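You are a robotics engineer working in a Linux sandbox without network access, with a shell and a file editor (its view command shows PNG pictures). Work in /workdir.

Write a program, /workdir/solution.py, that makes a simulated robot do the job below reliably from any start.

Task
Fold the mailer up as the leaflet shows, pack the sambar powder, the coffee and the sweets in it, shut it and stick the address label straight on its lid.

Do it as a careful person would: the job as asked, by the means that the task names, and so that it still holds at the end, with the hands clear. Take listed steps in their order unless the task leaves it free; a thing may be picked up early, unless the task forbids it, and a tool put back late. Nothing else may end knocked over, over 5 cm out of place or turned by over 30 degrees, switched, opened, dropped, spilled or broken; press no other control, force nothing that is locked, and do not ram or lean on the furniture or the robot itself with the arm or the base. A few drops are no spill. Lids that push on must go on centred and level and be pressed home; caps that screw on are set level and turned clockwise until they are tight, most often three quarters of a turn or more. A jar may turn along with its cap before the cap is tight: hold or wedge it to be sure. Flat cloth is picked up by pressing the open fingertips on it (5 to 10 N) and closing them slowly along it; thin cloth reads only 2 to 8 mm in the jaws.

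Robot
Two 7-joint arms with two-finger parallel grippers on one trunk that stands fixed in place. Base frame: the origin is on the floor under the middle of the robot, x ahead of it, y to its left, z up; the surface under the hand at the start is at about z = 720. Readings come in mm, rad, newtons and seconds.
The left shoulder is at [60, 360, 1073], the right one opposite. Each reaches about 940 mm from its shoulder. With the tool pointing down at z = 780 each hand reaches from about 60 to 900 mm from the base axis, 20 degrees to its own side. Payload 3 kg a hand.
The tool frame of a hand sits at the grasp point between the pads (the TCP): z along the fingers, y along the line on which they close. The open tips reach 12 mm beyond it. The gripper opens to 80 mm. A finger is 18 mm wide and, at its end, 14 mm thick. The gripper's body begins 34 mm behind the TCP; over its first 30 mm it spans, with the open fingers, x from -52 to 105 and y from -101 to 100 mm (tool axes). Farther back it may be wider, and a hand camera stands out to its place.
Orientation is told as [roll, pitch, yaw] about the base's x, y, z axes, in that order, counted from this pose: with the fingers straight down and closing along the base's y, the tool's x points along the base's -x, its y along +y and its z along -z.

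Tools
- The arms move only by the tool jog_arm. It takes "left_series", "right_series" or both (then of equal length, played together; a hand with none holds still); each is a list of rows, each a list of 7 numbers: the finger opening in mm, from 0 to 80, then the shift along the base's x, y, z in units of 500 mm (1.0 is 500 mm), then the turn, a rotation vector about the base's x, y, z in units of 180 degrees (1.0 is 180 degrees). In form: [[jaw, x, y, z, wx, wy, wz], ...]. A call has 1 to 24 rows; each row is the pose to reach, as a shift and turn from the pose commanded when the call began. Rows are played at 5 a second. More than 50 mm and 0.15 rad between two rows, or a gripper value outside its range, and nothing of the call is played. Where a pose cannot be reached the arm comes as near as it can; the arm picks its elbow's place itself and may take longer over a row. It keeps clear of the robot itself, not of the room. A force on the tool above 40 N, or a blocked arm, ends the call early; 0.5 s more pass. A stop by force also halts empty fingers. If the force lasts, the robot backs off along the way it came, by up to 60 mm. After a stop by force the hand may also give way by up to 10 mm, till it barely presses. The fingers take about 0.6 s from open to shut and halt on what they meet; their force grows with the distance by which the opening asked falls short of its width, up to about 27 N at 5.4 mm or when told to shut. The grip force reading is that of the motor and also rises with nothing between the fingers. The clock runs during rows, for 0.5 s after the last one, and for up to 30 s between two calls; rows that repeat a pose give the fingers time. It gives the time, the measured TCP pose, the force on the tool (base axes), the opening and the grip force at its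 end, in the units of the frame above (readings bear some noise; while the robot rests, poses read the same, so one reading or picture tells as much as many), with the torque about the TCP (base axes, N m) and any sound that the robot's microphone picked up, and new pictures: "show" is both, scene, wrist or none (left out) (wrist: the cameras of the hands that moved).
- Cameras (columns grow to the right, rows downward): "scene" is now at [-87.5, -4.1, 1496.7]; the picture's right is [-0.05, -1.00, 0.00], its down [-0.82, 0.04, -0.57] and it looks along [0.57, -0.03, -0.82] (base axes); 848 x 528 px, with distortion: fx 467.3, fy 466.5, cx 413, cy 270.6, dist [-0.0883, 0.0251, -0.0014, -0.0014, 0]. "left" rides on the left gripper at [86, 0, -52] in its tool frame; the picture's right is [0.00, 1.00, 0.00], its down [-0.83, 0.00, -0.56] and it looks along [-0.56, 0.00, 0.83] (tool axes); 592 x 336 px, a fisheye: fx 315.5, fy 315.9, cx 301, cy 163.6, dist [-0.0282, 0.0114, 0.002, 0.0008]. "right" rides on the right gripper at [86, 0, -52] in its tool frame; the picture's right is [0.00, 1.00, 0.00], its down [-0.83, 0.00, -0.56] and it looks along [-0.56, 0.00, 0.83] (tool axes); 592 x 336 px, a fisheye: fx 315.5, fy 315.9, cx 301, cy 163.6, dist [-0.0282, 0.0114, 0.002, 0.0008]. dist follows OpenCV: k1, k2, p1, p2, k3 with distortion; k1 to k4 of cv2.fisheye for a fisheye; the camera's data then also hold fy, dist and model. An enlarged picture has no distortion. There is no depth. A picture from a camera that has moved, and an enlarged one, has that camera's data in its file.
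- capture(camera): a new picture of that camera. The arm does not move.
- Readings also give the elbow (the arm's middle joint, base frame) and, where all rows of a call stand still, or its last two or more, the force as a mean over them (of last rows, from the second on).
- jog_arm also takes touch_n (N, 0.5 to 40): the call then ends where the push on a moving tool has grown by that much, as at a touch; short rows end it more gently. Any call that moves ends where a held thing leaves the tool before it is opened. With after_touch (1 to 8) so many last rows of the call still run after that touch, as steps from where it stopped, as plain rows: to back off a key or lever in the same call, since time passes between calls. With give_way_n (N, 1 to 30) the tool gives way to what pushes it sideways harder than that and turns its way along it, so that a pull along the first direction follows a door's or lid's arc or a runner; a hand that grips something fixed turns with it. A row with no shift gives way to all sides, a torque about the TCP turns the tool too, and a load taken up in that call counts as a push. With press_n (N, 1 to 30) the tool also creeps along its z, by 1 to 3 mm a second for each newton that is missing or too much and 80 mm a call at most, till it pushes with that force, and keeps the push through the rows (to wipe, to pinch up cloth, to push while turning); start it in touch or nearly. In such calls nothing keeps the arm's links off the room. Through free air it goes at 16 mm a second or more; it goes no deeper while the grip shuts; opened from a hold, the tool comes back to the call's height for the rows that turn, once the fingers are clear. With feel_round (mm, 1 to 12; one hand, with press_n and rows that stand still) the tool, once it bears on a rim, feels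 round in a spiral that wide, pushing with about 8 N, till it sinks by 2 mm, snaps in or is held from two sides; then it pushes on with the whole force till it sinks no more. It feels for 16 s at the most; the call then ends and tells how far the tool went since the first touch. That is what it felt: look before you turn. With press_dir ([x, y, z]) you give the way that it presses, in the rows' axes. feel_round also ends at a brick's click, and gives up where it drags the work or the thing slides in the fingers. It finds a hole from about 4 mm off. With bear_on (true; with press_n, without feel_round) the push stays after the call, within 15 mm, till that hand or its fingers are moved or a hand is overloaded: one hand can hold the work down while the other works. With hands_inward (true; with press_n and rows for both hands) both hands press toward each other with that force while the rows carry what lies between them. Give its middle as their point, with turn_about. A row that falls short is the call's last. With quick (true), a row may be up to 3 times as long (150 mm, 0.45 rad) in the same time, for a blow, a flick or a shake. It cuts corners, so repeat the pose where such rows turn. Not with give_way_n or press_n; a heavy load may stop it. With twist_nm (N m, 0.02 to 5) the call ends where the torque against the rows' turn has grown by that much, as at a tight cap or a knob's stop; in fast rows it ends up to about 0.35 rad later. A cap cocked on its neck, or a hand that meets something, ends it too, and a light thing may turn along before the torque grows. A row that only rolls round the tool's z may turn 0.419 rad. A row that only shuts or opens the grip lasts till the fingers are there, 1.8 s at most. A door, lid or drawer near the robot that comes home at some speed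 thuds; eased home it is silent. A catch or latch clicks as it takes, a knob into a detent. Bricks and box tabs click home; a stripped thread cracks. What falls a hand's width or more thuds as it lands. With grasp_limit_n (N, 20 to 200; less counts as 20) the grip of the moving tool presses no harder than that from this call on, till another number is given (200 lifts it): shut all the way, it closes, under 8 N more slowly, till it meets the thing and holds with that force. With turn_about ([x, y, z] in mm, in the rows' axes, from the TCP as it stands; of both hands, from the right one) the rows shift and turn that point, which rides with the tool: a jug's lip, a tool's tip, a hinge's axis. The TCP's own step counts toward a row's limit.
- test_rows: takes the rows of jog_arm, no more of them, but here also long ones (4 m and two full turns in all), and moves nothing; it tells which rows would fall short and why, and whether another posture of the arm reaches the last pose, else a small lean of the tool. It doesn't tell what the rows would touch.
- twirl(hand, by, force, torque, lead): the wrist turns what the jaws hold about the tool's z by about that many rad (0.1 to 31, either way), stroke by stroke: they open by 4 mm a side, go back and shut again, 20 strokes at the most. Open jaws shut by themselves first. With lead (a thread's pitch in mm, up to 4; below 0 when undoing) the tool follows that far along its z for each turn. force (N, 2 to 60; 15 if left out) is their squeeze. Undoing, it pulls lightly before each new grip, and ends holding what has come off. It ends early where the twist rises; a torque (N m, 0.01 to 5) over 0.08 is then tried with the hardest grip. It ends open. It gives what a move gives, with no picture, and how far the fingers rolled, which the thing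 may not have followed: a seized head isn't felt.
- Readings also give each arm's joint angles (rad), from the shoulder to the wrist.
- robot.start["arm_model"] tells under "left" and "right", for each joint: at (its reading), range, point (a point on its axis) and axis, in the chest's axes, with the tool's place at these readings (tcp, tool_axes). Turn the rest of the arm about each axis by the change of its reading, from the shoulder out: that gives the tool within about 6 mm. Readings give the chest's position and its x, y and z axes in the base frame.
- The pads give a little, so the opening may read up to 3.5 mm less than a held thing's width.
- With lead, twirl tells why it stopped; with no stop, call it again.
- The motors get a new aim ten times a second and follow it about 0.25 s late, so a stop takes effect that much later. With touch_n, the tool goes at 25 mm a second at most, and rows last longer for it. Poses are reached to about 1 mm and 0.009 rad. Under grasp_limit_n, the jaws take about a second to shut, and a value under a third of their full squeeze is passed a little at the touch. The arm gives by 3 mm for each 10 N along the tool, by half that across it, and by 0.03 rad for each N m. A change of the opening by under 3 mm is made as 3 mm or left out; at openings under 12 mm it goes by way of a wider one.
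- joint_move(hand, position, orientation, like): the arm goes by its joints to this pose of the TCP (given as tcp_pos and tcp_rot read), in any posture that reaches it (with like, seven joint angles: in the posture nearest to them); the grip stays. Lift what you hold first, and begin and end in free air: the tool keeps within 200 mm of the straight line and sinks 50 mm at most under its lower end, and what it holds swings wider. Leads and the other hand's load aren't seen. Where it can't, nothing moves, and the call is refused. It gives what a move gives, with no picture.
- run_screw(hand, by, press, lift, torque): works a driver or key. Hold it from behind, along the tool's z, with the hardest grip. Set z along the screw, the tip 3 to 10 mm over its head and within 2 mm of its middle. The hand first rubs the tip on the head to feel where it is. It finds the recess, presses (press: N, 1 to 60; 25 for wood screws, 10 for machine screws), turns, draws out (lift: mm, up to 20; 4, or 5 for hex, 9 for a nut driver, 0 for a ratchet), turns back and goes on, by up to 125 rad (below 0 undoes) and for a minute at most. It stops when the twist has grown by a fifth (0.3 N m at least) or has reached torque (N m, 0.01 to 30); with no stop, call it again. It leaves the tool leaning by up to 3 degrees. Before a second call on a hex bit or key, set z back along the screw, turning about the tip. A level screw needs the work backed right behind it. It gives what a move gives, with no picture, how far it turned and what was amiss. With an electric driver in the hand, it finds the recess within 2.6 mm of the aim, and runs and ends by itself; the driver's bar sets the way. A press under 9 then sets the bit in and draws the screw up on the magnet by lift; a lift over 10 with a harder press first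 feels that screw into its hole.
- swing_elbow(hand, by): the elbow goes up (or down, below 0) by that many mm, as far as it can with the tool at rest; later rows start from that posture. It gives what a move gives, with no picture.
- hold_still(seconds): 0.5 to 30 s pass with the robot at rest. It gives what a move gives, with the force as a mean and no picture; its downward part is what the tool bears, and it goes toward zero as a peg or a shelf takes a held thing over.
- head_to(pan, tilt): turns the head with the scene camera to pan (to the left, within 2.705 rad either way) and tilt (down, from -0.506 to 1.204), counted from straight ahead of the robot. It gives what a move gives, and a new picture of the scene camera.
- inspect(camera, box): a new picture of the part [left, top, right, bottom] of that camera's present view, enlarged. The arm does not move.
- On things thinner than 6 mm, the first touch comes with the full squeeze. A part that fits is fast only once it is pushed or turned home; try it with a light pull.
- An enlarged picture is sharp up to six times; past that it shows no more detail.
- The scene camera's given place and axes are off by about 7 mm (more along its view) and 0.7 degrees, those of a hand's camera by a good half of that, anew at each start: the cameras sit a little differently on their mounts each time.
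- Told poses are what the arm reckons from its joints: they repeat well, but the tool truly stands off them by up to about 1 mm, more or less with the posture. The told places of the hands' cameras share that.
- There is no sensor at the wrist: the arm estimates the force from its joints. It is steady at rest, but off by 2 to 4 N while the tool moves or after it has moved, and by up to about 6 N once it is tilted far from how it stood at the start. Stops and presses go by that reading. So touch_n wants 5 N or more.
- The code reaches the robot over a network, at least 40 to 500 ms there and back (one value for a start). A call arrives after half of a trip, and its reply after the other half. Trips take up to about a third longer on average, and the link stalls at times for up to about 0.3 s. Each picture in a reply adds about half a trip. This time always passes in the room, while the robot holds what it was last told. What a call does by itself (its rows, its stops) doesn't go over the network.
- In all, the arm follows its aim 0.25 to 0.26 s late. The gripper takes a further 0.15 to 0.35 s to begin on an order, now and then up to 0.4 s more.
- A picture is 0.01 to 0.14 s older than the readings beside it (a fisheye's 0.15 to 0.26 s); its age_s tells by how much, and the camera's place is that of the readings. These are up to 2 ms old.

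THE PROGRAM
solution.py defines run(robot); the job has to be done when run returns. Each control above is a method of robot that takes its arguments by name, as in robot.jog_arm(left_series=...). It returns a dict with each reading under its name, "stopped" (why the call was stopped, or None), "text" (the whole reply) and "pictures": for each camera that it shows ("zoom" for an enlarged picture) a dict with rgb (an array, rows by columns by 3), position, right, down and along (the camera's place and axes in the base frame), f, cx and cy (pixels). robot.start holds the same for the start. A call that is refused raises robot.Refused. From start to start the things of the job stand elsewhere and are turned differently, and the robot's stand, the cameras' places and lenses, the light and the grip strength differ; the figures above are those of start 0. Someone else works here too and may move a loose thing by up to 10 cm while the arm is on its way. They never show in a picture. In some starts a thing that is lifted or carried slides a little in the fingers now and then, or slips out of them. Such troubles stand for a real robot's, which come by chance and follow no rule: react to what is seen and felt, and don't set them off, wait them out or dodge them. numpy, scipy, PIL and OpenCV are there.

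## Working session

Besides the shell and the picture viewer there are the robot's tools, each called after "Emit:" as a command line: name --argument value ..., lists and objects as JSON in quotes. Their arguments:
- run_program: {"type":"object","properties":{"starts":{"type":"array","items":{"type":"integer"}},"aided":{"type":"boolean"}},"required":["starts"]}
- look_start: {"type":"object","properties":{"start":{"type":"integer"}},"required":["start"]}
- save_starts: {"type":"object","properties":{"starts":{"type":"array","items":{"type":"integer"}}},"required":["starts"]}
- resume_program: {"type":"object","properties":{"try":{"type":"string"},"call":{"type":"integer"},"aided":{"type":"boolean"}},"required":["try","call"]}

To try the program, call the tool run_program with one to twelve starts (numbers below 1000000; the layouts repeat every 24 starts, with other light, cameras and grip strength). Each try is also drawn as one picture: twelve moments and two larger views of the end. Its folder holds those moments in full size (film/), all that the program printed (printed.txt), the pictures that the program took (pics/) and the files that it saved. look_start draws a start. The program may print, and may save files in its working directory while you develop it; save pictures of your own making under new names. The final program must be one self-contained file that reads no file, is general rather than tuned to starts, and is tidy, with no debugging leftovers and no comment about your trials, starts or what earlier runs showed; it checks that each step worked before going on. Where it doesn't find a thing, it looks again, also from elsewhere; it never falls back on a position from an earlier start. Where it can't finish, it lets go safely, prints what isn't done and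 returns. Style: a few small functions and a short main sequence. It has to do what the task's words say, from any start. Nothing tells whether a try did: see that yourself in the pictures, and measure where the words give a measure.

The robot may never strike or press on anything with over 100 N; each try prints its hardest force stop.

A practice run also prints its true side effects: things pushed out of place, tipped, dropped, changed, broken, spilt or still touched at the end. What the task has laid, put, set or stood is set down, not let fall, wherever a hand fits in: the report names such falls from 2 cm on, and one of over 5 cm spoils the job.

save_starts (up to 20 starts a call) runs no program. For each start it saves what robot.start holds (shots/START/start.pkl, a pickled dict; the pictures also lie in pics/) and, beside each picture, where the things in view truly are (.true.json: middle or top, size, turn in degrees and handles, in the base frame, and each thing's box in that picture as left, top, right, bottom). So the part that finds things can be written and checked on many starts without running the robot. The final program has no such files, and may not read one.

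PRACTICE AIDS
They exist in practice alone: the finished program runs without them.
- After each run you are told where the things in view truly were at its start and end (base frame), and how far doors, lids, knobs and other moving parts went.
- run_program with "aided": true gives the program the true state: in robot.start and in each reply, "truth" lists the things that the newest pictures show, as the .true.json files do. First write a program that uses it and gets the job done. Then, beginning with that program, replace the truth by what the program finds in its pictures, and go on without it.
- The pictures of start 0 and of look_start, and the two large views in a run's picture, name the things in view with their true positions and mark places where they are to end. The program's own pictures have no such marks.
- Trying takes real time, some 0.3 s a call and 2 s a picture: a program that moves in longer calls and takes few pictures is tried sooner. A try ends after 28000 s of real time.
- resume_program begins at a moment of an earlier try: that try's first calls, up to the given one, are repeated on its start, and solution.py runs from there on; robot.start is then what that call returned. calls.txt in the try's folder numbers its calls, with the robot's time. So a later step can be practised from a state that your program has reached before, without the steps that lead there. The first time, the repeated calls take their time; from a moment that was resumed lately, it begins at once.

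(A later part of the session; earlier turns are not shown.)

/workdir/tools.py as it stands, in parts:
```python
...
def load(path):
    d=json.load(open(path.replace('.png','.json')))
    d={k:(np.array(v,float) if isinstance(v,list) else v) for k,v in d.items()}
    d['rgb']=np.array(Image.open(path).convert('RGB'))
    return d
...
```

```bash
cd /workdir; cat x2.py x3.py; cat mk.py; cat lg; cat mv.py
```

```text
HAND={1:'right',-1:'left'}
def ear(b,sg,end,w,hold=8):
    """sg: side (+1 right), end: +1 back, -1 front; w: the wall's angle"""
    h=HAND[sg]; t=np.radians(w); e=np.array([0,end*np.cos(t),np.sin(t)]); m=np.array([0,-end*np.sin(t),np.cos(t)])
    R=tilt((sg,0),12,tilt((0,-1),20 if end>0 else 5))
    C=np.array([[x,y*13.5,12.4] for x in(-9,9) for y in(-1,1)]); c=C[np.argmin((C@R.T)@(m+[sg,0,0]))]
    def at(u,off,up=0):
        P=np.array([sg*u,end*54,1.5])+off*m; P=P+e*(34-P[2])/e[2]+[0,0,up]
        return b.T(*P,R,0,c)
    start=-3 if end>0 else -9
    b.go(**{h:[at(165,start-4*0,70),at(155,start)]},step=25)
    W=[at(u,start) for u in(150,146,143,141,139.5,138.5)]
    for psi,dl in((6,0),(12,0),(20,0),(30,0),(40,2),(50,5),(60,9),(70,12),(80,14),(90,16)):
        a=np.radians(psi); W.append(at(90+49*np.cos(a)+1.5*np.sin(a)-(1 if psi<50 else 0),49*np.sin(a)+start-dl))
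    b.go(**{h:W},tag='ear 90'); b.peek(sg*60,0,70)
    b.go(**{h:[at(u,o) for u,o in((85,23),(78,22),(71,22),(65,21),(60,21),(56,20))]},tag='ear over'); b.peek(sg*60,0,70)
    b.note(b.r.hold_still(seconds=hold))
    b.go(**{h:[at(65,27),at(80,34),at(95,36),at(108,36),at(112,36,50)]},step=15)
def e2(a): return np.array([np.cos(np.radians(a)),np.sin(np.radians(a))])
def rolled(b,sg,al,be,l,r,j,yaw=0,v=-6):
    """inner finger's tip on the inner wall, r from its hinge"""
    B=np.array([93,1.5])+69*e2(al)+7*e2(al+be/2); D=al+be
    R=tilt((sg,0),l,Rz(-sg*yaw)@R0); n=e2(D-90); n3=np.array([sg*n[0],0,n[1]])
    s=np.sign(R[0,1])*-sg
    C=np.array([[x,s*(j/2+y),12.4] for x in(-9,9) for y in(0,13.5)]+([[x,-s*13.5,12.4] for x in(-9,9)] if j<1 else []))
    k=(C@R.T)@n3; c=C[k<k.min()+0.01].mean(0)
    up=R@unit([0,0.31*np.sign(c[1])*(abs(c[1])>j/2+1),-1])
    P=B+68*e2(D)+1.5*n; P=np.array([sg*P[0],0,P[1]]); e=e2(D)
    P=P-(68-r)*(up if up@n3<0 and D<100 else np.array([sg*e[0],0,e[1]]))
    p,Rw,_=b.T(*P,R,j,c)
    return p+b.M.R[:,1]*(v-b.M.inv(p)[1]),Rw,j
def gap(al,be,l,r):
    """opening at which the outer finger lies on the outer wall while the inner one is at r"""
    D=al+be; P=np.array([93,1.5])+69*e2(al)+7*e2(al+be/2)+r*e2(D)+1.5*e2(D-90); n=e2(al-90)
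    return (1.5-(P-[93,1.5])@n)/(e2(-l)@n)
def grab_front(b,h,u,w=82):
    sg=1 if h=='right' else -1
    R=tilt((sg,0),15,Rz(90*sg)@R0); v=-54-45*np.cos(np.radians(w))*0.5
    b.go(**{h:b.T(u+sg*15,v,120,R,50)}); b.go(**{h:b.T(u,v,38,R,50)},step=15)
    b.go(**{h:[b.T(u,v+2,38,R,j) for j in(30,15,0,0,0)]})
    b.go(**{h:b.T(u,v+2,35,R,0)},step=1.5,tag='grabbed')
def side(b,sg):
    h=HAND[sg]; d=np.array([sg,0.]); H=np.array([sg*165.,-6]); R=Rz(-sg*65)@R0; E=corner(R,d); L=72
    b.go(**{h:edge(b,H,d,0,L+10,R,E,back=-70)}); b.go(**{h:edge(b,H,d,0,L+10,R,E,back=-3)},step=15)
    b.go(**{h:[edge(b,H,d,0,L+10,R,E,back=0.3),edge(b,H-d,d,0,L-3.5,R,E,back=0.3)]},step=1.5,tag='preload')
    b.go(**{h:[edge(b,H-d*(1+min(1,a/35)),d,a,L-3.5,R,E) for a in np.arange(3,73,3.)]},tag='lifted'); b.peek(sg*120,0,80)
    b.go(**{h:[edge(b,H,d,72,L+k,R,E) for k in(-4,0,4,10)]+[b.T(sg*258,-6,65,R,0),b.T(sg*258,-6,14,R,0)]},step=15); b.peek(sg*120,0,80)
    K=[(0,24,10,53,0,65),(0,28,10,53,0,65),(3,50,10,53,0,65),(20,60,15,50,0,50),(42,70,25,46,0,0)]
    b.go(**{h:[rolled(b,sg,*k) for k in dense(K,5)]},step=6,tag='ramped'); b.peek(sg*120,0,80)
    b.go(**{h:[rolled(b,sg,*k) for k in dense([K[-1],(50,85,32,45,70,0),(52,105,40,43,75,0)],6)]},tag='opened'); b.peek(sg*120,0,80)
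    K=[(52,105,40,43),(70,102,35,43),(89,105,20,43)]
    G=lambda k:rolled(b,sg,*k,gap(*k))
    b.go(**{h:[rolled(b,sg,*K[0],j) for j in np.linspace(75,gap(*K[0]),5)]+[G(k) for k in dense(K,4)]},tag='upright'); b.peek(sg*90,0,70)
    b.go(**{h:[G(k) for k in dense([K[-1],(90,135,8,43),(90,160,2,42)],5)]},tag='160'); b.peek(sg*90,0,70)
    b.go(**{h:[b.T(sg*89.5,-6,31,R0,j) for j in(20,15,12,8,4,0,0,0)]},tag='shut'); b.peek(sg*90,0,70)
    b.go(**{h:[(None,None,j) for j in(15,30,40,40)]+[b.T(sg*89.5,-6,110,R0,40)]},step=20,tag='off')
def reset(b,h,p,R):
    like=[0.16,0.1,0.09,2.3,0.0,0.85,0.25]
    r=b.note(b.r.joint_move(hand=h,position=[float(x) for x in p],orientation=[float(x) for x in Rot.from_matrix(R@DOWN).as_euler('xyz')],like=like))
    b.sync(h); b.save(); log('reset',h,r[h+'_joint angles'])
def pad(b,H,d,L,a,l,j,R,pre=0,ov=0,dz=0):
    """the outer finger's pad on the edge of a flap hinged at H and raised by a; the tool leans l outward"""
    d3=np.array([d[0],d[1],0.]); t=np.radians(a); e=d3*np.cos(t)+Z*np.sin(t); n=d3*np.sin(t)-Z*np.cos(t)
    Rt=tilt(d,l,R); s=np.sign(R[:,1]@d3)
    P=np.array([H[0],H[1],1.5])+L*e+1.5*n-pre*d3+dz*Z
    return b.T(*P,Rt,j,(0,s*j/2,12.4-ov))
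def held(b,sg,al,D,r,j=0,v=0):
    P=np.array([93,1.5])+69*e2(al)+7*e2((al+D)/2)+r*e2(D)
    return b.T(sg*P[0],v,P[1],tilt((sg,0),90-D),j)
def raise_side(b,sg):
    h=HAND[sg]; d=(sg,0); H=(sg*165,0); L=72
    P=lambda a,l=4,j=70,**k:pad(b,H,d,L,a,l,j,R0,**k)
    R=tilt(d,-2,Rz(-sg*65)@R0); E=corner(Rz(-sg*65)@R0,d); Hh=np.array([sg*166.,0]); pre=6
    Q=lambda a,r,z=0.3:edge(b,Hh,d,a,r,R,E,0,back=-z)
    b.go(**{h:Q(0,79,70)}); b.go(**{h:Q(0,79,6)},step=15)
    b.go(**{h:[Q(0,78,1.2),Q(0,71-pre,1.2),Q(0,71-pre,-1.5),Q(0,71-pre,-1.5)]},step=1.5,tag='preload')
    b.go(**{h:[Q(a,71-np.interp(a,[20,50],[pre,3.5]),-0.3) for a in[1,2]+list(np.arange(4,68,3.))]},tag='lifted'); b.peek(sg*120,0,80)
    b.go(**{h:[Q(67,71+k) for k in(0,4,10)]+[P(30,8,70,pre=-14,dz=50),P(30,8,70,pre=-14,dz=45),P(30,8,70,pre=-14,ov=14)]},step=15); b.peek(sg*150,0,60)
    W=[P(a,l,j,pre=pre,ov=ov) for a,l,j,pre,ov in dense([(30,8,70,-14,14),(30,8,70,1,14),(40,8,70,2,14),(55,8,55,1,15),(70,8,36,0,18),(78,8,24,0,20)],4)]
    b.go(**{h:W},tag='78'); b.peek(sg*150,0,60)
    b.go(**{h:[P(80,8,j,ov=20,pre=0) for j in(16,8,3)]+[(None,None,0)]*3},tag='pinched'); b.peek(sg*150,0,60)
    b.go(**{h:[held(b,sg,al,D,50) for al,D in dense([(6,82),(45,88)],5)]},tag='45'); b.peek(sg*130,0,70)
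    b.go(**{h:[held(b,sg,al,D,50) for al,D in dense([(45,88),(93,100)],5)]},tag='93'); b.peek(sg*100,0,70)
    b.note(b.r.hold_still(seconds=20)); b.rep('held')
    b.go(**{h:[held(b,sg,al,D,50) for al,D in dense([(93,100),(55,85)],7)]},tag='55')
    b.go(**{h:[(None,None,j) for j in(15,30,40,40)]+[held(b,sg,55,85,110,40)]}); b.peek(sg*110,0,70)
def roll_side(b,sg):
    h=HAND[sg]
    F=lambda u,z,j=80:b.T(sg*(u+j/2),0,z,R0,j)
    b.go(**{h:[F(205,160),F(205,95)]},step=25)
    b.go(**{h:[F(u,z) for u,z in((160,95),(120,100))]},step=10,tag='120'); b.peek(sg*90,0,70)
    b.go(**{h:[F(u,z) for u,z in((90,100),(68,88))]},step=8,tag='68'); b.peek(sg*90,0,70)
    b.go(**{h:[F(u,z) for u,z in((62,70),(62,52))]},step=5,tag='52'); b.peek(sg*90,0,70)
    b.go(**{h:[F(u,z,j) for u,z,j in dense([(62,52,80),(62,48,36),(70,36,27)],4)]},tag='narrow'); b.peek(sg*90,0,70)
    b.go(**{h:[F(u,z,j) for u,z,j in dense([(70,36,27),(80,31,15),(87,31,5)],3)]+[b.T(sg*89.5,0,31,R0,0)]*3},tag='shut'); b.peek(sg*90,0,70)
    b.go(**{h:[(None,None,j) for j in(15,30,40,40)]+[b.T(sg*89.5,0,110,R0,40)]},step=20,tag='off')
import sys,glob,json
lib=open('/workdir/lib0.py').read(); e=open(sys.argv[1]).read()
if len(sys.argv)>2:
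    d=glob.glob('/workdir/runs/'+sys.argv[2]+'*')[0]; n=int(sys.argv[3])
    S=[json.loads(l) for l in open(glob.glob(d+'/**/states.txt',recursive=True)[0])]
    st=[s for s in S if s['n']<=n][-1]; st['n']=n
    lib=lib.replace('RESUME=None','RESUME='+repr(st))
open('/workdir/solution.py','w').write(lib+e)
#!/bin/bash
d=$(ls -dt /workdir/runs/* | head -1); f=$(find $d -name log.txt | head -1); cat $f
import sys
from tools import *
import argparse
a=argparse.ArgumentParser(); a.add_argument('sel',nargs='*'); a.add_argument('-r'); a.add_argument('-c',type=int,default=3); a.add_argument('-w',type=int,default=560); a.add_argument('-o',default='v/a.png'); a.add_argument('-f',action='store_true')
a.add_argument('-n',type=int); a=a.parse_args()
r=glob.glob('/workdir/runs/'+a.r+'*')[0] if a.r else lastrun()
P=sorted(glob.glob(r+('/film/*.png' if a.f else '/pics/*.png')))
if not a.f: P=[p for p in P if not os.path.basename(p).startswith('000')]
if a.n: P=P[-a.n:]
if a.sel:
    Q=[]
    for s in a.sel:
        if ':' in s:
            lo,hi=[int(x) if x else None for x in s.split(':')]; Q+=P[lo:hi]
        else: Q+=[p for p in P if s in os.path.basename(p)]
    P=Q
print(r,[os.path.basename(p) for p in P]); montage(P,a.o,min(a.c,len(P)),a.w)
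```

```bash
cd /workdir; for f in e10 e17 e18 e20 e23 e25; do echo "## $f"; cat $f.py; done
```

```text
## e10
def main(robot):
    b=Ex(robot); M=frame(b,robot.start); T=b.T; b.watch=['FW']
    drag(b,Frame(470,-10,-90))
    b.go(right=T(150,-130,120,R0),left=T(-200,0,150,R0))
    frame(b,b.peek(0,0,100))
    press(b,'left',15,30,lean([-0.5,1],35),60,depth=6)
    pry(b,'right',(25,-54),(0,-1),67.5,60,Rz(-25)@R0,slide=5)
    frame(b,b.peek(0,-60,60))
    sweep(b,'right',(50,-54),(0,-1),67.5,25,141,lambda a:max(25,25+(a-90)*0.2))
    b.go(right=T(150,-120,130,R0))
    lift(b,'left',120); b.go(left=T(-250,0,150,R0))
    frame(b,b.peek(0,-60,60))
    pinch(b,'right',40); slide(b,'right',Frame(420,-20,-90)); unpinch(b,'right')
    b.go(right=T(200,0,150,R0))
    frame(b,b.peek(0,-60,60))
    b.watch=['BW','lid']
    press(b,'left',-185,0,tilt((-1,0),15,Rz(-90)@R0),70,depth=9,top=120)
    b.go(right=T(60,280,100,R0))
    pry(b,'right',(-35,54),(0,1),237,65,Rz(-25)@R0,rate=8,slide=2,pre=3.5)
    frame(b,b.peek(0,100,90))
    sweep(b,'right',(0,54),(0,1),237,30,141,lambda a:np.clip((120-a)*0.5,0,20))
    b.peek(0,50,100)
## e17
def main(robot):
    b=Ex(robot); T=b.T; b.watch=['BW','lid','tuck']; u=-20
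    b.go(right=[chain(b,u,139,8,-52,r=r) for r in(32,34,36)],tag='pull')
    b.peek(0,60,100)
    b.go(right=[chain(b,u,141,4,-a,r=36) for a in (55,60,65)],tag='couple')
    b.peek(0,60,100)
    b.note(b.r.hold_still(seconds=25))
    b.go(right=[chain(b,u,*k,r=36) for k in dense([(141,4,-65),(84,0,-45)],6)],tag='84')
    b.peek(0,60,100)
    b.go(right=[(None,None,j) for j in(15,30,50,50)]+[chain(b,u,84,0,-45,50,r=110)])
    b.go(right=T(250,0,250,Rz(90)@R0))
    frame(b,b.peek(0,100,130))
## e18
def main(robot):
    b=Ex(robot); T=b.T; b.watch=['BW','lid','tuck']
    b.go(right=T(200,-60,140,R0))
    ear(b,1,-1,82); ear(b,1,1,75)
    b.go(right=T(260,-20,150,R0))
    lift(b,'left',130)
    frame(b,b.peek(0,0,100))
    grab_front(b,'left',-55)
    side(b,1)
    b.go(right=T(260,-20,150,R0)); b.peek(40,0,60)
## e20
def main(robot):
    b=Ex(robot); T=b.T; b.watch=['BW','lid','tuck']
    frame(b,b.peek(0,0,100)); raise_side(b,1)
    roll_side(b,1)
    b.go(right=T(260,-20,150,R0)); b.peek(40,0,60)
## e23
def main(robot):
    b=Ex(robot); T=b.T; b.watch=['BW','lid','tuck']
    h='right'; sg=1
    F=lambda u,z,j=80:b.T(sg*(u+j/2),0,z,R0,j)
    b.go(right=[F(u,z,j) for u,z,j in dense([(70,36,27),(79,34,17),(83,33,13)],3)],tag='13'); b.peek(sg*60,0,70)
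    for z in(28,24,20,17):
        b.go(right=T(89.5,0,z,R0,13),step=1.5,tag=f'z{z}'); b.peek(sg*60,0,70)
    b.go(right=[(None,None,0)]*4,tag='shut'); b.peek(sg*60,0,70)
    b.go(right=[(None,None,j) for j in(15,30,40,40)]+[b.T(sg*89.5,0,110,R0,40)],step=20,tag='off')
    b.go(right=T(260,-20,150,R0)); b.peek(40,0,60)
## e25
import time
def main(robot):
    b=Ex(robot); M=frame(b,robot.start); T=b.T; b.watch=['FW']; log('clock',time.time()%10000)
    b.go(right=(np.array([M.o[0]-60,M.o[1]-280,920]),DOWN,0),left=(np.array([M.o[0],M.o[1]+250,920]),DOWN,60))
    press(b,'left',15,30,lean([-0.5,1],35),60,depth=7,top=150)
    H=np.array([40.,-54]); d=(0,-1); L=67.5
    R=tilt(d,-2,Rz(-25)@R0); E=corner(Rz(-25)@R0,d); pre=5
    Q=lambda a,r,z=0.3:edge(b,H+[0,min(3,a/10)],d,a,r,R,E,0,back=-z)
    b.go(right=[T(150,-130,150,R0),Q(0,L+8,60)]); b.go(right=Q(0,L+8,6),step=15)
    b.go(right=[Q(0,L+7,1.2),Q(0,L-pre,1.2),Q(0,L-pre,-1.5),Q(0,L-pre,-1.5)],step=1.5,tag='preload')
    b.go(right=[Q(a,L-np.interp(a,[20,50],[pre,3.5]),-0.3) for a in[1,2]+list(np.arange(4,68,3.))],tag='lifted'); b.peek(0,-60,60)
    b.go(right=[Q(67,L+k) for k in(0,4,10,25)]); frame(b,b.peek(0,-60,90))
    H=(50,-54); E=corner(R0,d); ln=lambda a:max(20,20+(a-90)*0.2)
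    arc=lambda a,r=L-18:edge(b,H,d,a,r,tilt(d,ln(a)),E)
    b.go(right=[arc(10,L+25),arc(10,L+4)],step=20)
    b.go(right=[arc(10+30*f,L+4-22*f) for f in np.linspace(0.15,1,7)]+[arc(a) for a in range(45,61,5)])
    for hold in(0,3,7):
        b.go(right=[arc(a) for a in np.arange(70,131,10)]+[arc(134)],tag=f'swept {hold}'); b.peek(0,-60,60)
        if hold: b.note(b.r.hold_still(seconds=hold))
        b.go(right=[arc(a) for a in np.arange(124,50,-12)]); b.peek(0,-60,60)
    log('clock',time.time()%10000)
```

```bash
cd /workdir; cat runs/041_start5/*/log.txt 2>/dev/null || find runs/041_start5 -name log.txt | xargs cat; echo; find runs/043_start5 -name log.txt | xargs cat; cat tools.py; cat top.py
```

```text
   [114] truth: BW=70, FW=90, LFE=-1, RFE=85, lid=16, mailer [487.0, 11.0, 722.0] yaw -100.0 tilt 0
   [115] truth: BW=70, FW=90, LFE=-1, RFE=85, lid=16, mailer [487.0, 11.0, 722.0] yaw -100.0 tilt 0
[118] preload: t=267.6 |l p(-59 -52 50) e(-1.1 -0.4 3.2) F(0.3 -2.1 10.0) g2.7 |r p(246 -8 14) e(1.6 0.1 2.2) F(8.9 1.0 5.5) g0.0
[120] lifted: t=273.8 |l p(-59 -52 50) e(-1.6 0.1 3.1) F(-1.6 -3.0 10.3) g2.7 |r p(208 -8 78) e(0.7 -0.1 1.7) F(3.3 0.8 2.2) g0.0
   [121] truth: BW=70, FW=90, LFE=-1, RBE=82, RFE=85, RIW=17, RWT=46, mailer [488.0, 14.0, 721.0] yaw -100.0 tilt 0
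   [123] truth: BW=70, FW=90, LFE=-1, RBE=82, RFE=85, RIW=3, RWT=18, mailer [488.0, 12.0, 722.0] yaw -100.0 tilt 0
[124] 78: t=283.5 |l p(-59 -52 50) e(-1.2 0.2 2.8) F(0.5 -0.6 7.2) g2.7 |r p(169 -0 68) e(0.4 -0.4 2.4) F(4.1 0.1 6.9) g24.3
   [125] truth: FW=90, LFE=-1, RBE=82, RFE=85, RIW=19, RWT=57, mailer [489.0, 14.0, 722.0] yaw -100.0 tilt 0
[126] pinched: t=285.9 |l p(-57 -51 50) e(0.6 0.6 2.8) F(-0.4 1.5 -0.7) g2.7 |r p(177 0 64) e(0.0 0.0 0.0) F(2.1 -0.2 -0.3) g12.9 STOP row 3 (right hand): the held thing left the tool
   [127] truth: FW=90, LFE=-1, RBE=82, RFE=85, RIW=15, ROW=7, RWT=49, mailer [489.0, 12.0, 722.0] yaw -100.0 tilt 0
[128] 45: t=288.5 |l p(-56 -51 52) e(1.9 1.1 5.3) F(3.8 1.0 6.3) g2.7 |r p(146 -1 119) e(-0.6 -0.5 0.2) F(0.3 0.4 -4.5) g2.7
   [129] truth: FW=90, LFE=-1, LOW=2, RBE=82, RFE=86, RIW=10, ROW=45, RWT=30, mailer [488.0, 8.0, 727.0] yaw -100.0 tilt 3
[130] 93: t=291.4 |l p(-58 -51 53) e(-0.0 1.2 6.2) F(-1.7 0.6 8.9) g2.7 |r p(79 -0 138) e(1.1 -0.4 -0.4) F(7.1 1.8 -5.8) g2.7
   [131] truth: FW=90, LFE=-1, LOW=2, RBE=90, RFE=90, RIW=-2, ROW=90, RWT=9, lid=16, mailer [489.0, 9.0, 729.0] yaw -100.0 tilt 4
[132] held: t=312.3 |l p(-58 -51 53) e(-0.2 1.4 6.2) F(-1.0 1.5 8.2) g2.7 |r p(78 -0 139) e(0.5 -0.3 0.4) F(6.2 1.3 -4.6) g2.7
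[133] 55: t=314.4 |l p(-57 -51 53) e(0.7 1.3 6.0) F(1.7 1.2 7.9) g2.7 |r p(139 -1 128) e(-1.0 -0.5 1.1) F(-0.4 1.1 -3.8) g2.7
   [135] truth: BW=70, FW=90, LFE=-1, LOW=2, LWT=1, RFE=86, RIW=6, RWT=23, mailer [488.0, 9.0, 726.0] yaw -100.0 tilt 3
[137] 120: t=322.0 |l p(-57 -52 51) e(0.4 0.5 4.3) F(0.7 1.6 3.2) g2.7 |r p(160 -1 113) e(-0.4 -1.1 0.9) F(2.6 -0.2 -1.2) g80.1
   [138] truth: FW=90, LFE=-1, LOW=2, LWT=1, RBE=82, RFE=88, RIW=7, ROW=72, RWT=31, mailer [488.0, 10.0, 725.0] yaw -100.0 tilt 2
[139] 68: t=324.6 |l p(-58 -51 51) e(-0.0 0.7 4.2) F(-0.4 1.6 3.7) g2.7 |r p(109 -1 102) e(0.5 -1.1 1.3) F(4.1 0.4 1.9) g79.7
   [140] truth: FW=90, LFE=-1, LOW=2, LWT=1, RBE=95, RFE=90, RIW=17, ROW=90, RWT=59, mailer [489.0, 10.0, 725.0] yaw -100.0 tilt 2
[141] 52: t=327.1 |l p(-57 -52 50) e(0.7 0.4 2.8) F(1.0 1.6 -0.6) g2.7 |r p(100 -1 66) e(-2.0 -0.6 1.9) F(0.5 -1.5 3.5) g80.1
   [142] truth: BW=69, FW=90, LFE=-1, RBE=94, RFE=90, RIW=66, ROW=90, RWT=63, mailer [488.0, 11.0, 722.0] yaw -100.0 tilt 0
[143] narrow: t=331.8 |l p(-57 -52 50) e(0.8 0.4 2.8) F(2.9 1.1 -1.7) g2.7 |r p(82 -1 49) e(-1.3 -0.9 1.0) F(-1.0 -0.6 3.1) g26.9
   [144] truth: BW=69, FW=90, LFE=-1, RBE=89, RFE=89, RIW=102, ROW=89, RWT=53, mailer [488.0, 11.0, 722.0] yaw -100.0 tilt 0
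[145] shut: t=340.7 |l p(-57 -52 50) e(0.3 0.4 2.8) F(-0.3 -0.7 -0.2) g2.7 |r p(89 -0 46) e(-0.5 -0.1 3.0) F(0.7 -0.9 4.4) g8.8
   [146] truth: BW=68, FW=90, LFE=-1, RBE=90, RFE=90, RIW=124, ROW=90, RWT=55, mailer [488.0, 12.0, 722.0] yaw -100.0 tilt 0
[147] off: t=344.6 |l p(-57 -51 50) e(0.4 0.6 2.9) F(0.7 1.7 -1.7) g2.7 |r p(89 -1 123) e(-0.3 -1.1 0.5) F(0.6 -1.2 -1.2) g40.5
   [149] truth: BW=67, FW=90, LFE=-1, LWT=1, RFE=86, RWT=34, mailer [488.0, 11.0, 722.0] yaw -100.0 tilt 0

   [36] truth: RFE=-1, mailer [418.0, -21.0, 722.0] yaw -90.0 tilt 0
   [37] truth: RFE=-1, mailer [418.0, -21.0, 722.0] yaw -90.0 tilt 0
[40] press: t=101.1 |l p(11 36 18) e(-0.4 0.1 6.6) F(-3.5 -4.2 17.2) g60.0 |r p(198 2 163) e(-0.8 -0.2 0.3) F(2.3 -0.3 -1.3) g0.0
[42] swept 141 0: t=109.1 |l p(12 37 18) e(0.1 1.0 6.8) F(-1.8 -1.6 16.3) g60.0 |r p(50 -32 42) e(-0.3 -1.1 1.9) F(1.1 -4.3 5.7) g0.0
   [43] truth: FW=137, LFE=-4, RFE=-4, mailer [419.0, -21.0, 721.0] yaw -90.0 tilt 0
real 0.0
   [45] truth: FW=82, LFE=-1, RFE=-1, mailer [419.0, -21.0, 721.0] yaw -90.0 tilt 0
[46] swept 141 0: t=116.4 |l p(12 38 18) e(0.1 1.1 6.8) F(-2.0 -1.8 16.8) g60.0 |r p(49 -31 42) e(-0.6 -0.8 1.8) F(1.8 -3.5 6.0) g0.0
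   [47] truth: FW=137, LFE=-4, RFE=-4, mailer [419.0, -21.0, 721.0] yaw -90.0 tilt 0
real 0.0
   [49] truth: FW=82, LFE=-1, RFE=-1, mailer [419.0, -21.0, 721.0] yaw -90.0 tilt 0
[50] swept 141 30: t=123.6 |l p(12 38 18) e(0.1 1.1 6.8) F(-1.4 -1.4 15.9) g60.0 |r p(49 -32 42) e(-0.9 -1.0 2.2) F(1.3 -4.6 7.2) g0.0
   [51] truth: FW=137, LFE=-4, RFE=-4, mailer [419.0, -22.0, 721.0] yaw -90.0 tilt 0
real 72.9
   [54] truth: FW=82, LFE=-1, RFE=-1, mailer [420.0, -22.0, 721.0] yaw -90.0 tilt 0
[55] swept 141 60: t=161.6 |l p(12 38 18) e(0.2 1.3 6.8) F(-1.4 -1.1 16.2) g60.0 |r p(49 -31 42) e(-0.6 -0.9 1.6) F(1.0 -5.0 4.9) g0.0
   [56] truth: FW=137, LFE=-4, RFE=-4, mailer [420.0, -22.0, 721.0] yaw -90.0 tilt 0
real 154.5
   [60] truth: FW=82, LFE=-1, RFE=-1, mailer [420.0, -22.0, 721.0] yaw -90.0 tilt 0
[61] swept 141 120: t=230.1 |l p(12 38 18) e(0.2 1.6 6.6) F(-0.5 0.3 15.3) g60.0 |r p(49 -32 42) e(-1.1 -1.1 1.6) F(1.6 -4.6 7.9) g0.0
   [62] truth: FW=137, LFE=-4, RFE=-4, mailer [420.0, -22.0, 721.0] yaw -90.0 tilt 0
real 276.8
   [68] truth: FW=82, LFE=-1, RFE=-1, mailer [420.0, -22.0, 721.0] yaw -90.0 tilt 0
[69] swept 141 240: t=360.0 |l p(12 38 18) e(0.2 1.9 6.6) F(-0.8 0.3 15.9) g60.0 |r p(49 -31 42) e(-0.5 -0.9 2.0) F(0.5 -2.8 4.9) g0.0
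   [70] truth: FW=136, LFE=-3, RFE=-3, mailer [420.0, -22.0, 721.0] yaw -90.0 tilt 0
real 458.3
   [80] truth: FW=82, LFE=-1, RFE=-1, mailer [421.0, -22.0, 721.0] yaw -90.0 tilt 0
[81] swept 150 30: t=613.0 |l p(12 38 18) e(0.3 1.9 6.5) F(-0.6 1.7 14.7) g60.0 |r p(49 -28 37) e(-0.8 -1.4 4.1) F(2.4 -4.7 12.6) g0.0
   [82] truth: FW=143, LFE=-16, RFE=-16, mailer [421.0, -22.0, 721.0] yaw -90.0 tilt 0
real 52.5
   [85] truth: FW=86, LFE=-9, RFE=-9, mailer [421.0, -22.0, 721.0] yaw -89.0 tilt 0
   [87] truth: FW=86, LFE=-9, RFE=-9, mailer [421.0, -22.0, 721.0] yaw -90.0 tilt 0
   [89] truth: FW=86, LFE=-9, RFE=-9, mailer [421.0, -22.0, 721.0] yaw -90.0 tilt 0
   [91] truth: FW=86, LFE=-9, RFE=-9, mailer [421.0, -22.0, 721.0] yaw -90.0 tilt 0
import numpy as np, json, cv2, glob, os
from PIL import Image
def load(path):
    d=json.load(open(path.replace('.png','.json')))
    d={k:(np.array(v,float) if isinstance(v,list) else v) for k,v in d.items()}
    d['rgb']=np.array(Image.open(path).convert('RGB'))
    return d
def project(pic,P):
    P=np.asarray(P,float)-pic['position']
    x,y,z=P@pic['right'],P@pic['down'],P@pic['along']
    z=np.maximum(z,1e-6)
    x,y=x/z,y/z
    m=pic.get('model')
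    if m=='fisheye':
        r=np.hypot(x,y)+1e-12; t=np.arctan(r); k=pic['dist']
        s=t*(1+k[0]*t**2+k[1]*t**4+k[2]*t**6+k[3]*t**8)/r
        x,y=x*s,y*s
    elif m is not None and 'dist' in pic:
        k1,k2,p1,p2,k3=pic['dist']; r2=x*x+y*y; s=1+k1*r2+k2*r2**2+k3*r2**3
        x,y=x*s+2*p1*x*y+p2*(r2+2*x*x), y*s+p1*(r2+2*y*y)+2*p2*x*y
    return np.stack([pic['f']*x+pic['cx'],pic.get('fy',pic['f'])*y+pic['cy']],-1)
def ortho(pic,o,yaw,ur,vr,z,s=2):
    u=np.arange(ur[0],ur[1],1/s); v=np.arange(vr[1],vr[0],-1/s)
    U,V=np.meshgrid(u,v); c,sn=np.cos(yaw),np.sin(yaw)
    P=np.stack([o[0]+c*U-sn*V,o[1]+sn*U+c*V,np.full_like(U,z)],-1)
    q=project(pic,P).astype(np.float32)
    return cv2.remap(pic['rgb'],q[...,0],q[...,1],cv2.INTER_CUBIC)
def grid(img,ur,vr,s,step=20):
    img=img.copy(); ov=img.copy()
    for u in range(int(np.ceil(ur[0]/step))*step,int(ur[1]),step):
        x=int((u-ur[0])*s); cv2.line(ov,(x,0),(x,img.shape[0]),(0,255,255),1); cv2.putText(img,str(u),(x+1,10),0,0.35,(255,255,0),1); cv2.putText(ov,str(u),(x+1,10),0,0.35,(255,255,0),1)
    for v in range(int(np.ceil(vr[0]/step))*step,int(vr[1]),step):
        y=int((vr[1]-v)*s); cv2.line(ov,(0,y),(img.shape[1],y),(0,255,255),1); cv2.putText(img,str(v),(0,y-1),0,0.35,(255,255,0),1); cv2.putText(ov,str(v),(0,y-1),0,0.35,(255,255,0),1)
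    return cv2.addWeighted(img,0.75,ov,0.25,0)
def lastrun():
    return sorted(glob.glob('/workdir/runs/*'),key=os.path.getmtime)[-1]
def montage(paths,out,cols=2,w=None):
    ims=[Image.open(p).convert('RGB') for p in paths]
    from PIL import ImageDraw
    if w: ims=[i.resize((w,int(i.height*w/i.width)),Image.LANCZOS) for i in ims]
    W=max(i.width for i in ims);H=max(i.height for i in ims)
    rows=(len(ims)+cols-1)//cols
    m=Image.new('RGB',(W*cols,H*rows))
    for k,i in enumerate(ims):
        ImageDraw.Draw(i).text((3,3),os.path.basename(paths[k])[:-4],fill=(255,255,0))
        m.paste(i,((k%cols)*W,(k//cols)*H))
    m.save(out)
from tools import *
import sys
ims=[]
for n in map(int,sys.argv[1:]):
    p=load(f'shots/{n}/pics/000_scene.png')
    im=ortho(p,(0,0),-np.pi/2,(-750,750),(100,1000),720,0.37)
    im=np.ascontiguousarray(im)
    for x in (420,): cv2.line(im,(0,int((1000-x)*.37)),(im.shape[1],int((1000-x)*.37)),(0,255,255),1)
    cv2.line(im,(int(750*.37),0),(int(750*.37),im.shape[0]),(0,255,255),1)
    cv2.putText(im,str(n),(5,20),0,0.7,(255,0,0),2); ims.append(im)
while len(ims)%3: ims.append(ims[0]*0)
Image.fromarray(np.vstack([np.hstack(ims[i:i+3]) for i in range(0,len(ims),3)])).save('v/a.png')
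```

View /workdir/start0/pics/000_scene.png

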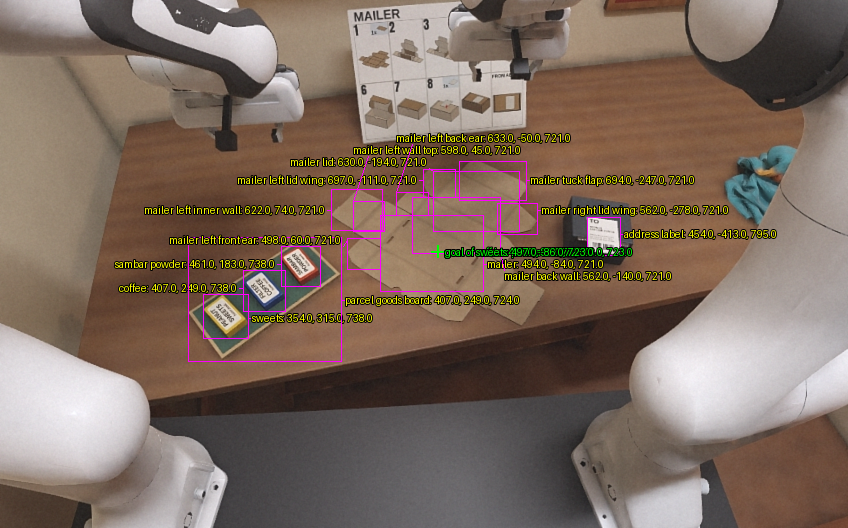

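```bash
cd /workdir; ls runs/042_start5 runs/042_start5/pics runs/041_start5/pics | head -80; find runs/042_start5 -name log.txt | xargs cat; cat shots/0/pics/000_scene.true.json | python3 -c "
import json,sys
d=json.load(sys.stdin)
for t in d['things']: print(t)
print({k:v for k,v in d.items() if k!='things'})"
```

```text
runs/042_start5:
calls.txt
film.png
log.txt
printed.txt
solution.py
states.txt
[145] 13: t=334.3 |l p(-57 -52 50) e(0.9 0.1 2.9) F(1.9 0.4 -0.4) g2.7 |r p(88 -0 48) e(0.0 0.0 0.0) F(0.5 -1.5 1.0) g12.8 STOP row 6 (right hand): the held thing left the tool
   [146] truth: BW=69, FW=90, LFE=-1, RBE=90, RFE=90, RIW=122, ROW=90, RWT=51, mailer [488.0, 11.0, 722.0] yaw -100.0 tilt 0
   [147] truth: BW=68, FW=90, LFE=-1, RBE=90, RFE=90, RIW=122, ROW=90, RWT=51, mailer [488.0, 11.0, 722.0] yaw -100.0 tilt 0
[148] z28: t=336.7 |l p(-56 -52 50) e(1.3 -0.2 2.9) F(2.6 0.2 -0.5) g2.7 |r p(88 -0 48) e(-1.6 -0.1 7.3) F(1.5 -5.8 17.9) g12.6
   [149] truth: BW=68, FW=90, LFE=-1, RBE=90, RFE=90, RIW=122, ROW=90, RWT=51, mailer [488.0, 11.0, 721.0] yaw -100.0 tilt 0
[150] z24: t=338.2 |l p(-56 -52 50) e(1.3 -0.2 2.9) F(3.9 2.7 -5.6) g2.7 |r p(88 1 43) e(-1.4 0.5 7.0) F(0.7 -2.2 17.3) g12.4
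   [151] truth: BW=68, FW=90, LFE=-1, RBE=90, RFE=90, RIW=122, ROW=90, RWT=52, mailer [488.0, 11.0, 721.0] yaw -100.0 tilt 0
[152] z20: t=339.7 |l p(-57 -52 50) e(1.2 0.3 2.9) F(3.3 1.5 -1.1) g2.7 |r p(88 1 42) e(0.0 0.0 0.0) F(0.9 -2.2 1.3) g12.6 STOP row 3 (right hand): passed its limit at 40 N (the readings are from after the stop)
   [153] truth: BW=68, FW=90, LFE=-1, RBE=90, RFE=90, RIW=123, ROW=90, RWT=51, mailer [488.0, 11.0, 722.0] yaw -100.0 tilt 0
{'name': 'mailer', 'centre': [494.0, -84.0, 721.0], 'size': [186.0, 108.0, 3.0], 'yaw': -129.0, 'tilt': 0, 'foot_top_z': [720.0, 723.0], 'box': [380, 215, 483, 291]}
{'name': 'sambar powder', 'centre': [461.0, 183.0, 738.0], 'size': [76.0, 44.0, 18.0], 'yaw': 35.0, 'tilt': 0, 'foot_top_z': [729.0, 747.0], 'box': [281, 246, 320, 286]}
{'name': 'mailer inside', 'top': [497.0, -86.0, 723.0], 'size': [142.0, 81.0], 'yaw': -129.0}
{'name': 'coffee', 'centre': [407.0, 249.0, 738.0], 'size': [76.0, 44.0, 18.0], 'yaw': 39.0, 'tilt': 0, 'foot_top_z': [729.0, 747.0], 'box': [243, 270, 285, 311]}
{'name': 'sweets', 'centre': [354.0, 315.0, 738.0], 'size': [76.0, 44.0, 18.0], 'yaw': 43.0, 'tilt': 0, 'foot_top_z': [729.0, 747.0], 'box': [203, 294, 248, 338]}
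{'name': 'address label', 'centre': [454.0, -413.0, 795.0], 'size': [60.0, 85.0, 0.0], 'yaw': -104.0, 'tilt': 0, 'foot_top_z': [794.0, 796.0], 'box': [587, 217, 620, 255]}
{'name': 'mailer lid', 'centre': [630.0, -194.0, 721.0], 'moves': 'turns', 'axis': [-0.63, -0.78, 0.0], 'pivot': [589.0, -161.0, 721.0], 'now': -0.0, 'shut_open': [90.0, 0.0], 'box': [433, 171, 519, 231]}
{'name': 'mailer tuck flap', 'centre': [694.0, -247.0, 721.0], 'handles': [[712.0, -262.0, 721.0]], 'moves': 'turns', 'axis': [-0.63, -0.78, 0.0], 'pivot': [670.0, -227.0, 721.0], 'now': -0.0, 'shut_open': [90.0, 0.0], 'box': [459, 161, 526, 200]}
{'name': 'parcel goods board', 'centre': [407.0, 249.0, 724.0], 'size': [130.0, 270.0, 9.0], 'yaw': 39.0, 'tilt': 0, 'foot_top_z': [720.0, 729.0], 'box': [188, 237, 341, 361]}
{'name': 'mailer left lid wing', 'centre': [697.0, -111.0, 721.0], 'handles': [[722.0, -97.0, 721.0]], 'moves': 'turns', 'axis': [0.78, -0.63, 0.0], 'pivot': [680.0, -130.0, 721.0], 'now': 0.0, 'shut_open': [90.0, 0.0], 'box': [423, 169, 455, 197]}
{'name': 'mailer left inner wall', 'centre': [622.0, 74.0, 721.0], 'handles': [[639.0, 94.0, 721.0]], 'moves': 'turns', 'axis': [0.78, -0.63, 0.0], 'pivot': [601.0, 47.0, 721.0], 'now': 0.0, 'shut_open': [90.0, 0.0], 'box': [331, 189, 382, 230]}
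{'name': 'mailer right lid wing', 'centre': [562.0, -278.0, 721.0], 'handles': [[552.0, -304.0, 721.0]], 'moves': 'turns', 'axis': [-0.78, 0.63, 0.0], 'pivot': [577.0, -257.0, 721.0], 'now': 0.0, 'shut_open': [90.0, 0.0], 'box': [497, 203, 537, 234]}
{'name': 'mailer left front ear', 'centre': [498.0, 60.0, 721.0], 'handles': [[512.0, 71.0, 721.0]], 'moves': 'turns', 'axis': [0.78, -0.63, 0.0], 'pivot': [481.0, 42.0, 721.0], 'now': -0.0, 'shut_open': [90.0, 0.0], 'box': [347, 238, 380, 269]}
{'name': 'mailer back wall', 'centre': [562.0, -140.0, 721.0], 'moves': 'turns', 'axis': [-0.63, -0.78, 0.0], 'pivot': [536.0, -118.0, 721.0], 'now': -0.0, 'shut_open': [90.0, 0.0], 'box': [412, 197, 500, 253]}
{'name': 'mailer left wall top', 'centre': [598.0, 45.0, 721.0], 'moves': 'turns', 'axis': [0.78, -0.63, 0.0], 'pivot': [596.0, 42.0, 721.0], 'now': 0.0, 'shut_open': [90.0, 0.0], 'box': [353, 201, 384, 231]}
{'name': 'mailer left back ear', 'centre': [633.0, -50.0, 721.0], 'handles': [[642.0, -34.0, 721.0]], 'moves': 'turns', 'axis': [0.78, -0.63, 0.0], 'pivot': [620.0, -70.0, 721.0], 'now': 0.0, 'shut_open': [90.0, 0.0], 'box': [396, 192, 428, 215]}
{'time_s': 0.0}ls: cannot access 'runs/042_start5/pics': No such file or directory
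ls: cannot access 'runs/041_start5/pics': No such file or directory
```

```bash
cd /workdir; ls -la v pics | head -60; ls runs/045_start1 runs/045_start1/pics; cat runs/045_start1/printed.txt | head; find runs/045_start1 -name log.txt | xargs cat
```

```text
pics:
total 8
drwxr-xr-x 2 agent agent 4096 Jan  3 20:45 .
drwxr-xr-x 7 agent agent 4096 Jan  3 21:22 ..

v:
total 9780
drwxr-xr-x 2 agent agent    4096 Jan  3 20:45 .
drwxr-xr-x 7 agent agent    4096 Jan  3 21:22 ..
-rw-r--r-- 1 agent agent  684841 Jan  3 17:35 a.png
-rw-r--r-- 1 agent agent 2383460 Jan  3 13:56 b.png
-rw-r--r-- 1 agent agent 3416310 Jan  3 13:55 m0.png
-rw-r--r-- 1 agent agent 3510655 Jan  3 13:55 m1.png
runs/045_start1:
calls.txt
film
film.png
log.txt
pics
printed.txt
solution.py
states.txt

runs/045_start1/pics:
000_left.json
000_left.png
000_right.json
000_right.png
000_scene.json
000_scene.png
014_zoom.json
014_zoom.png
016_zoom.json
016_zoom.png
022_zoom.json
022_zoom.png
024_zoom.json
024_zoom.png
026_zoom.json
026_zoom.png
030_zoom.json
030_zoom.png
032_zoom.json
032_zoom.png
036_zoom.json
036_zoom.png
clock 1401.3769121170044
[4] press: t=10.3 |l p(12 37 18) e(0.3 0.5 6.6) F(-3.5 -3.2 14.8) g59.1 |r p(262 -113 200) e(-1.1 -0.5 0.0) F(-0.2 -0.2 0.1) g0.0
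[7] preload: t=18.7 |l p(13 38 18) e(0.7 1.8 6.7) F(0.6 0.4 15.1) g59.1 |r p(48 -133 14) e(-0.2 -2.9 2.3) F(-0.0 -7.9 7.1) g0.0
[9] lifted: t=24.7 |l p(12 40 18) e(0.7 3.8 6.5) F(-0.3 3.2 15.2) g58.8 |r p(49 -93 74) e(0.1 -2.1 0.9) F(1.6 -6.6 5.5) g0.0
   [10] truth: FW=62, mailer [441.0, -112.0, 721.0] yaw -78.0 tilt 0
   [12] truth: FW=28, mailer [441.0, -112.0, 721.0] yaw -78.0 tilt 0
[15] swept 0: t=34.8 |l p(12 35 18) e(0.7 3.8 6.5) F(-0.4 2.6 13.8) g58.8 |r p(50 -35 46) e(-0.1 -0.3 1.1) F(-1.2 -0.4 2.3) g0.0
   [16] truth: FW=133, mailer [441.0, -112.0, 721.0] yaw -78.0 tilt 0
   [18] truth: FW=67, mailer [441.0, -112.0, 721.0] yaw -78.0 tilt 0
[19] swept 3: t=39.5 |l p(12 35 18) e(0.7 3.8 6.5) F(-0.9 2.4 14.2) g58.8 |r p(50 -35 46) e(-0.4 -0.5 1.1) F(-1.2 -1.3 2.7) g0.0
   [20] truth: FW=133, mailer [441.0, -112.0, 721.0] yaw -78.0 tilt 0
   [23] truth: FW=76, mailer [441.0, -112.0, 721.0] yaw -78.0 tilt 0
[24] swept 7: t=47.7 |l p(12 35 18) e(0.7 3.8 6.5) F(-0.7 2.3 14.2) g58.8 |r p(49 -35 45) e(-0.6 -0.5 0.4) F(0.3 0.1 1.7) g0.0
   [25] truth: FW=133, mailer [441.0, -112.0, 721.0] yaw -78.0 tilt 0
   [28] truth: FW=79, mailer [441.0, -112.0, 721.0] yaw -78.0 tilt 0
clock 1529.562594652176
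```

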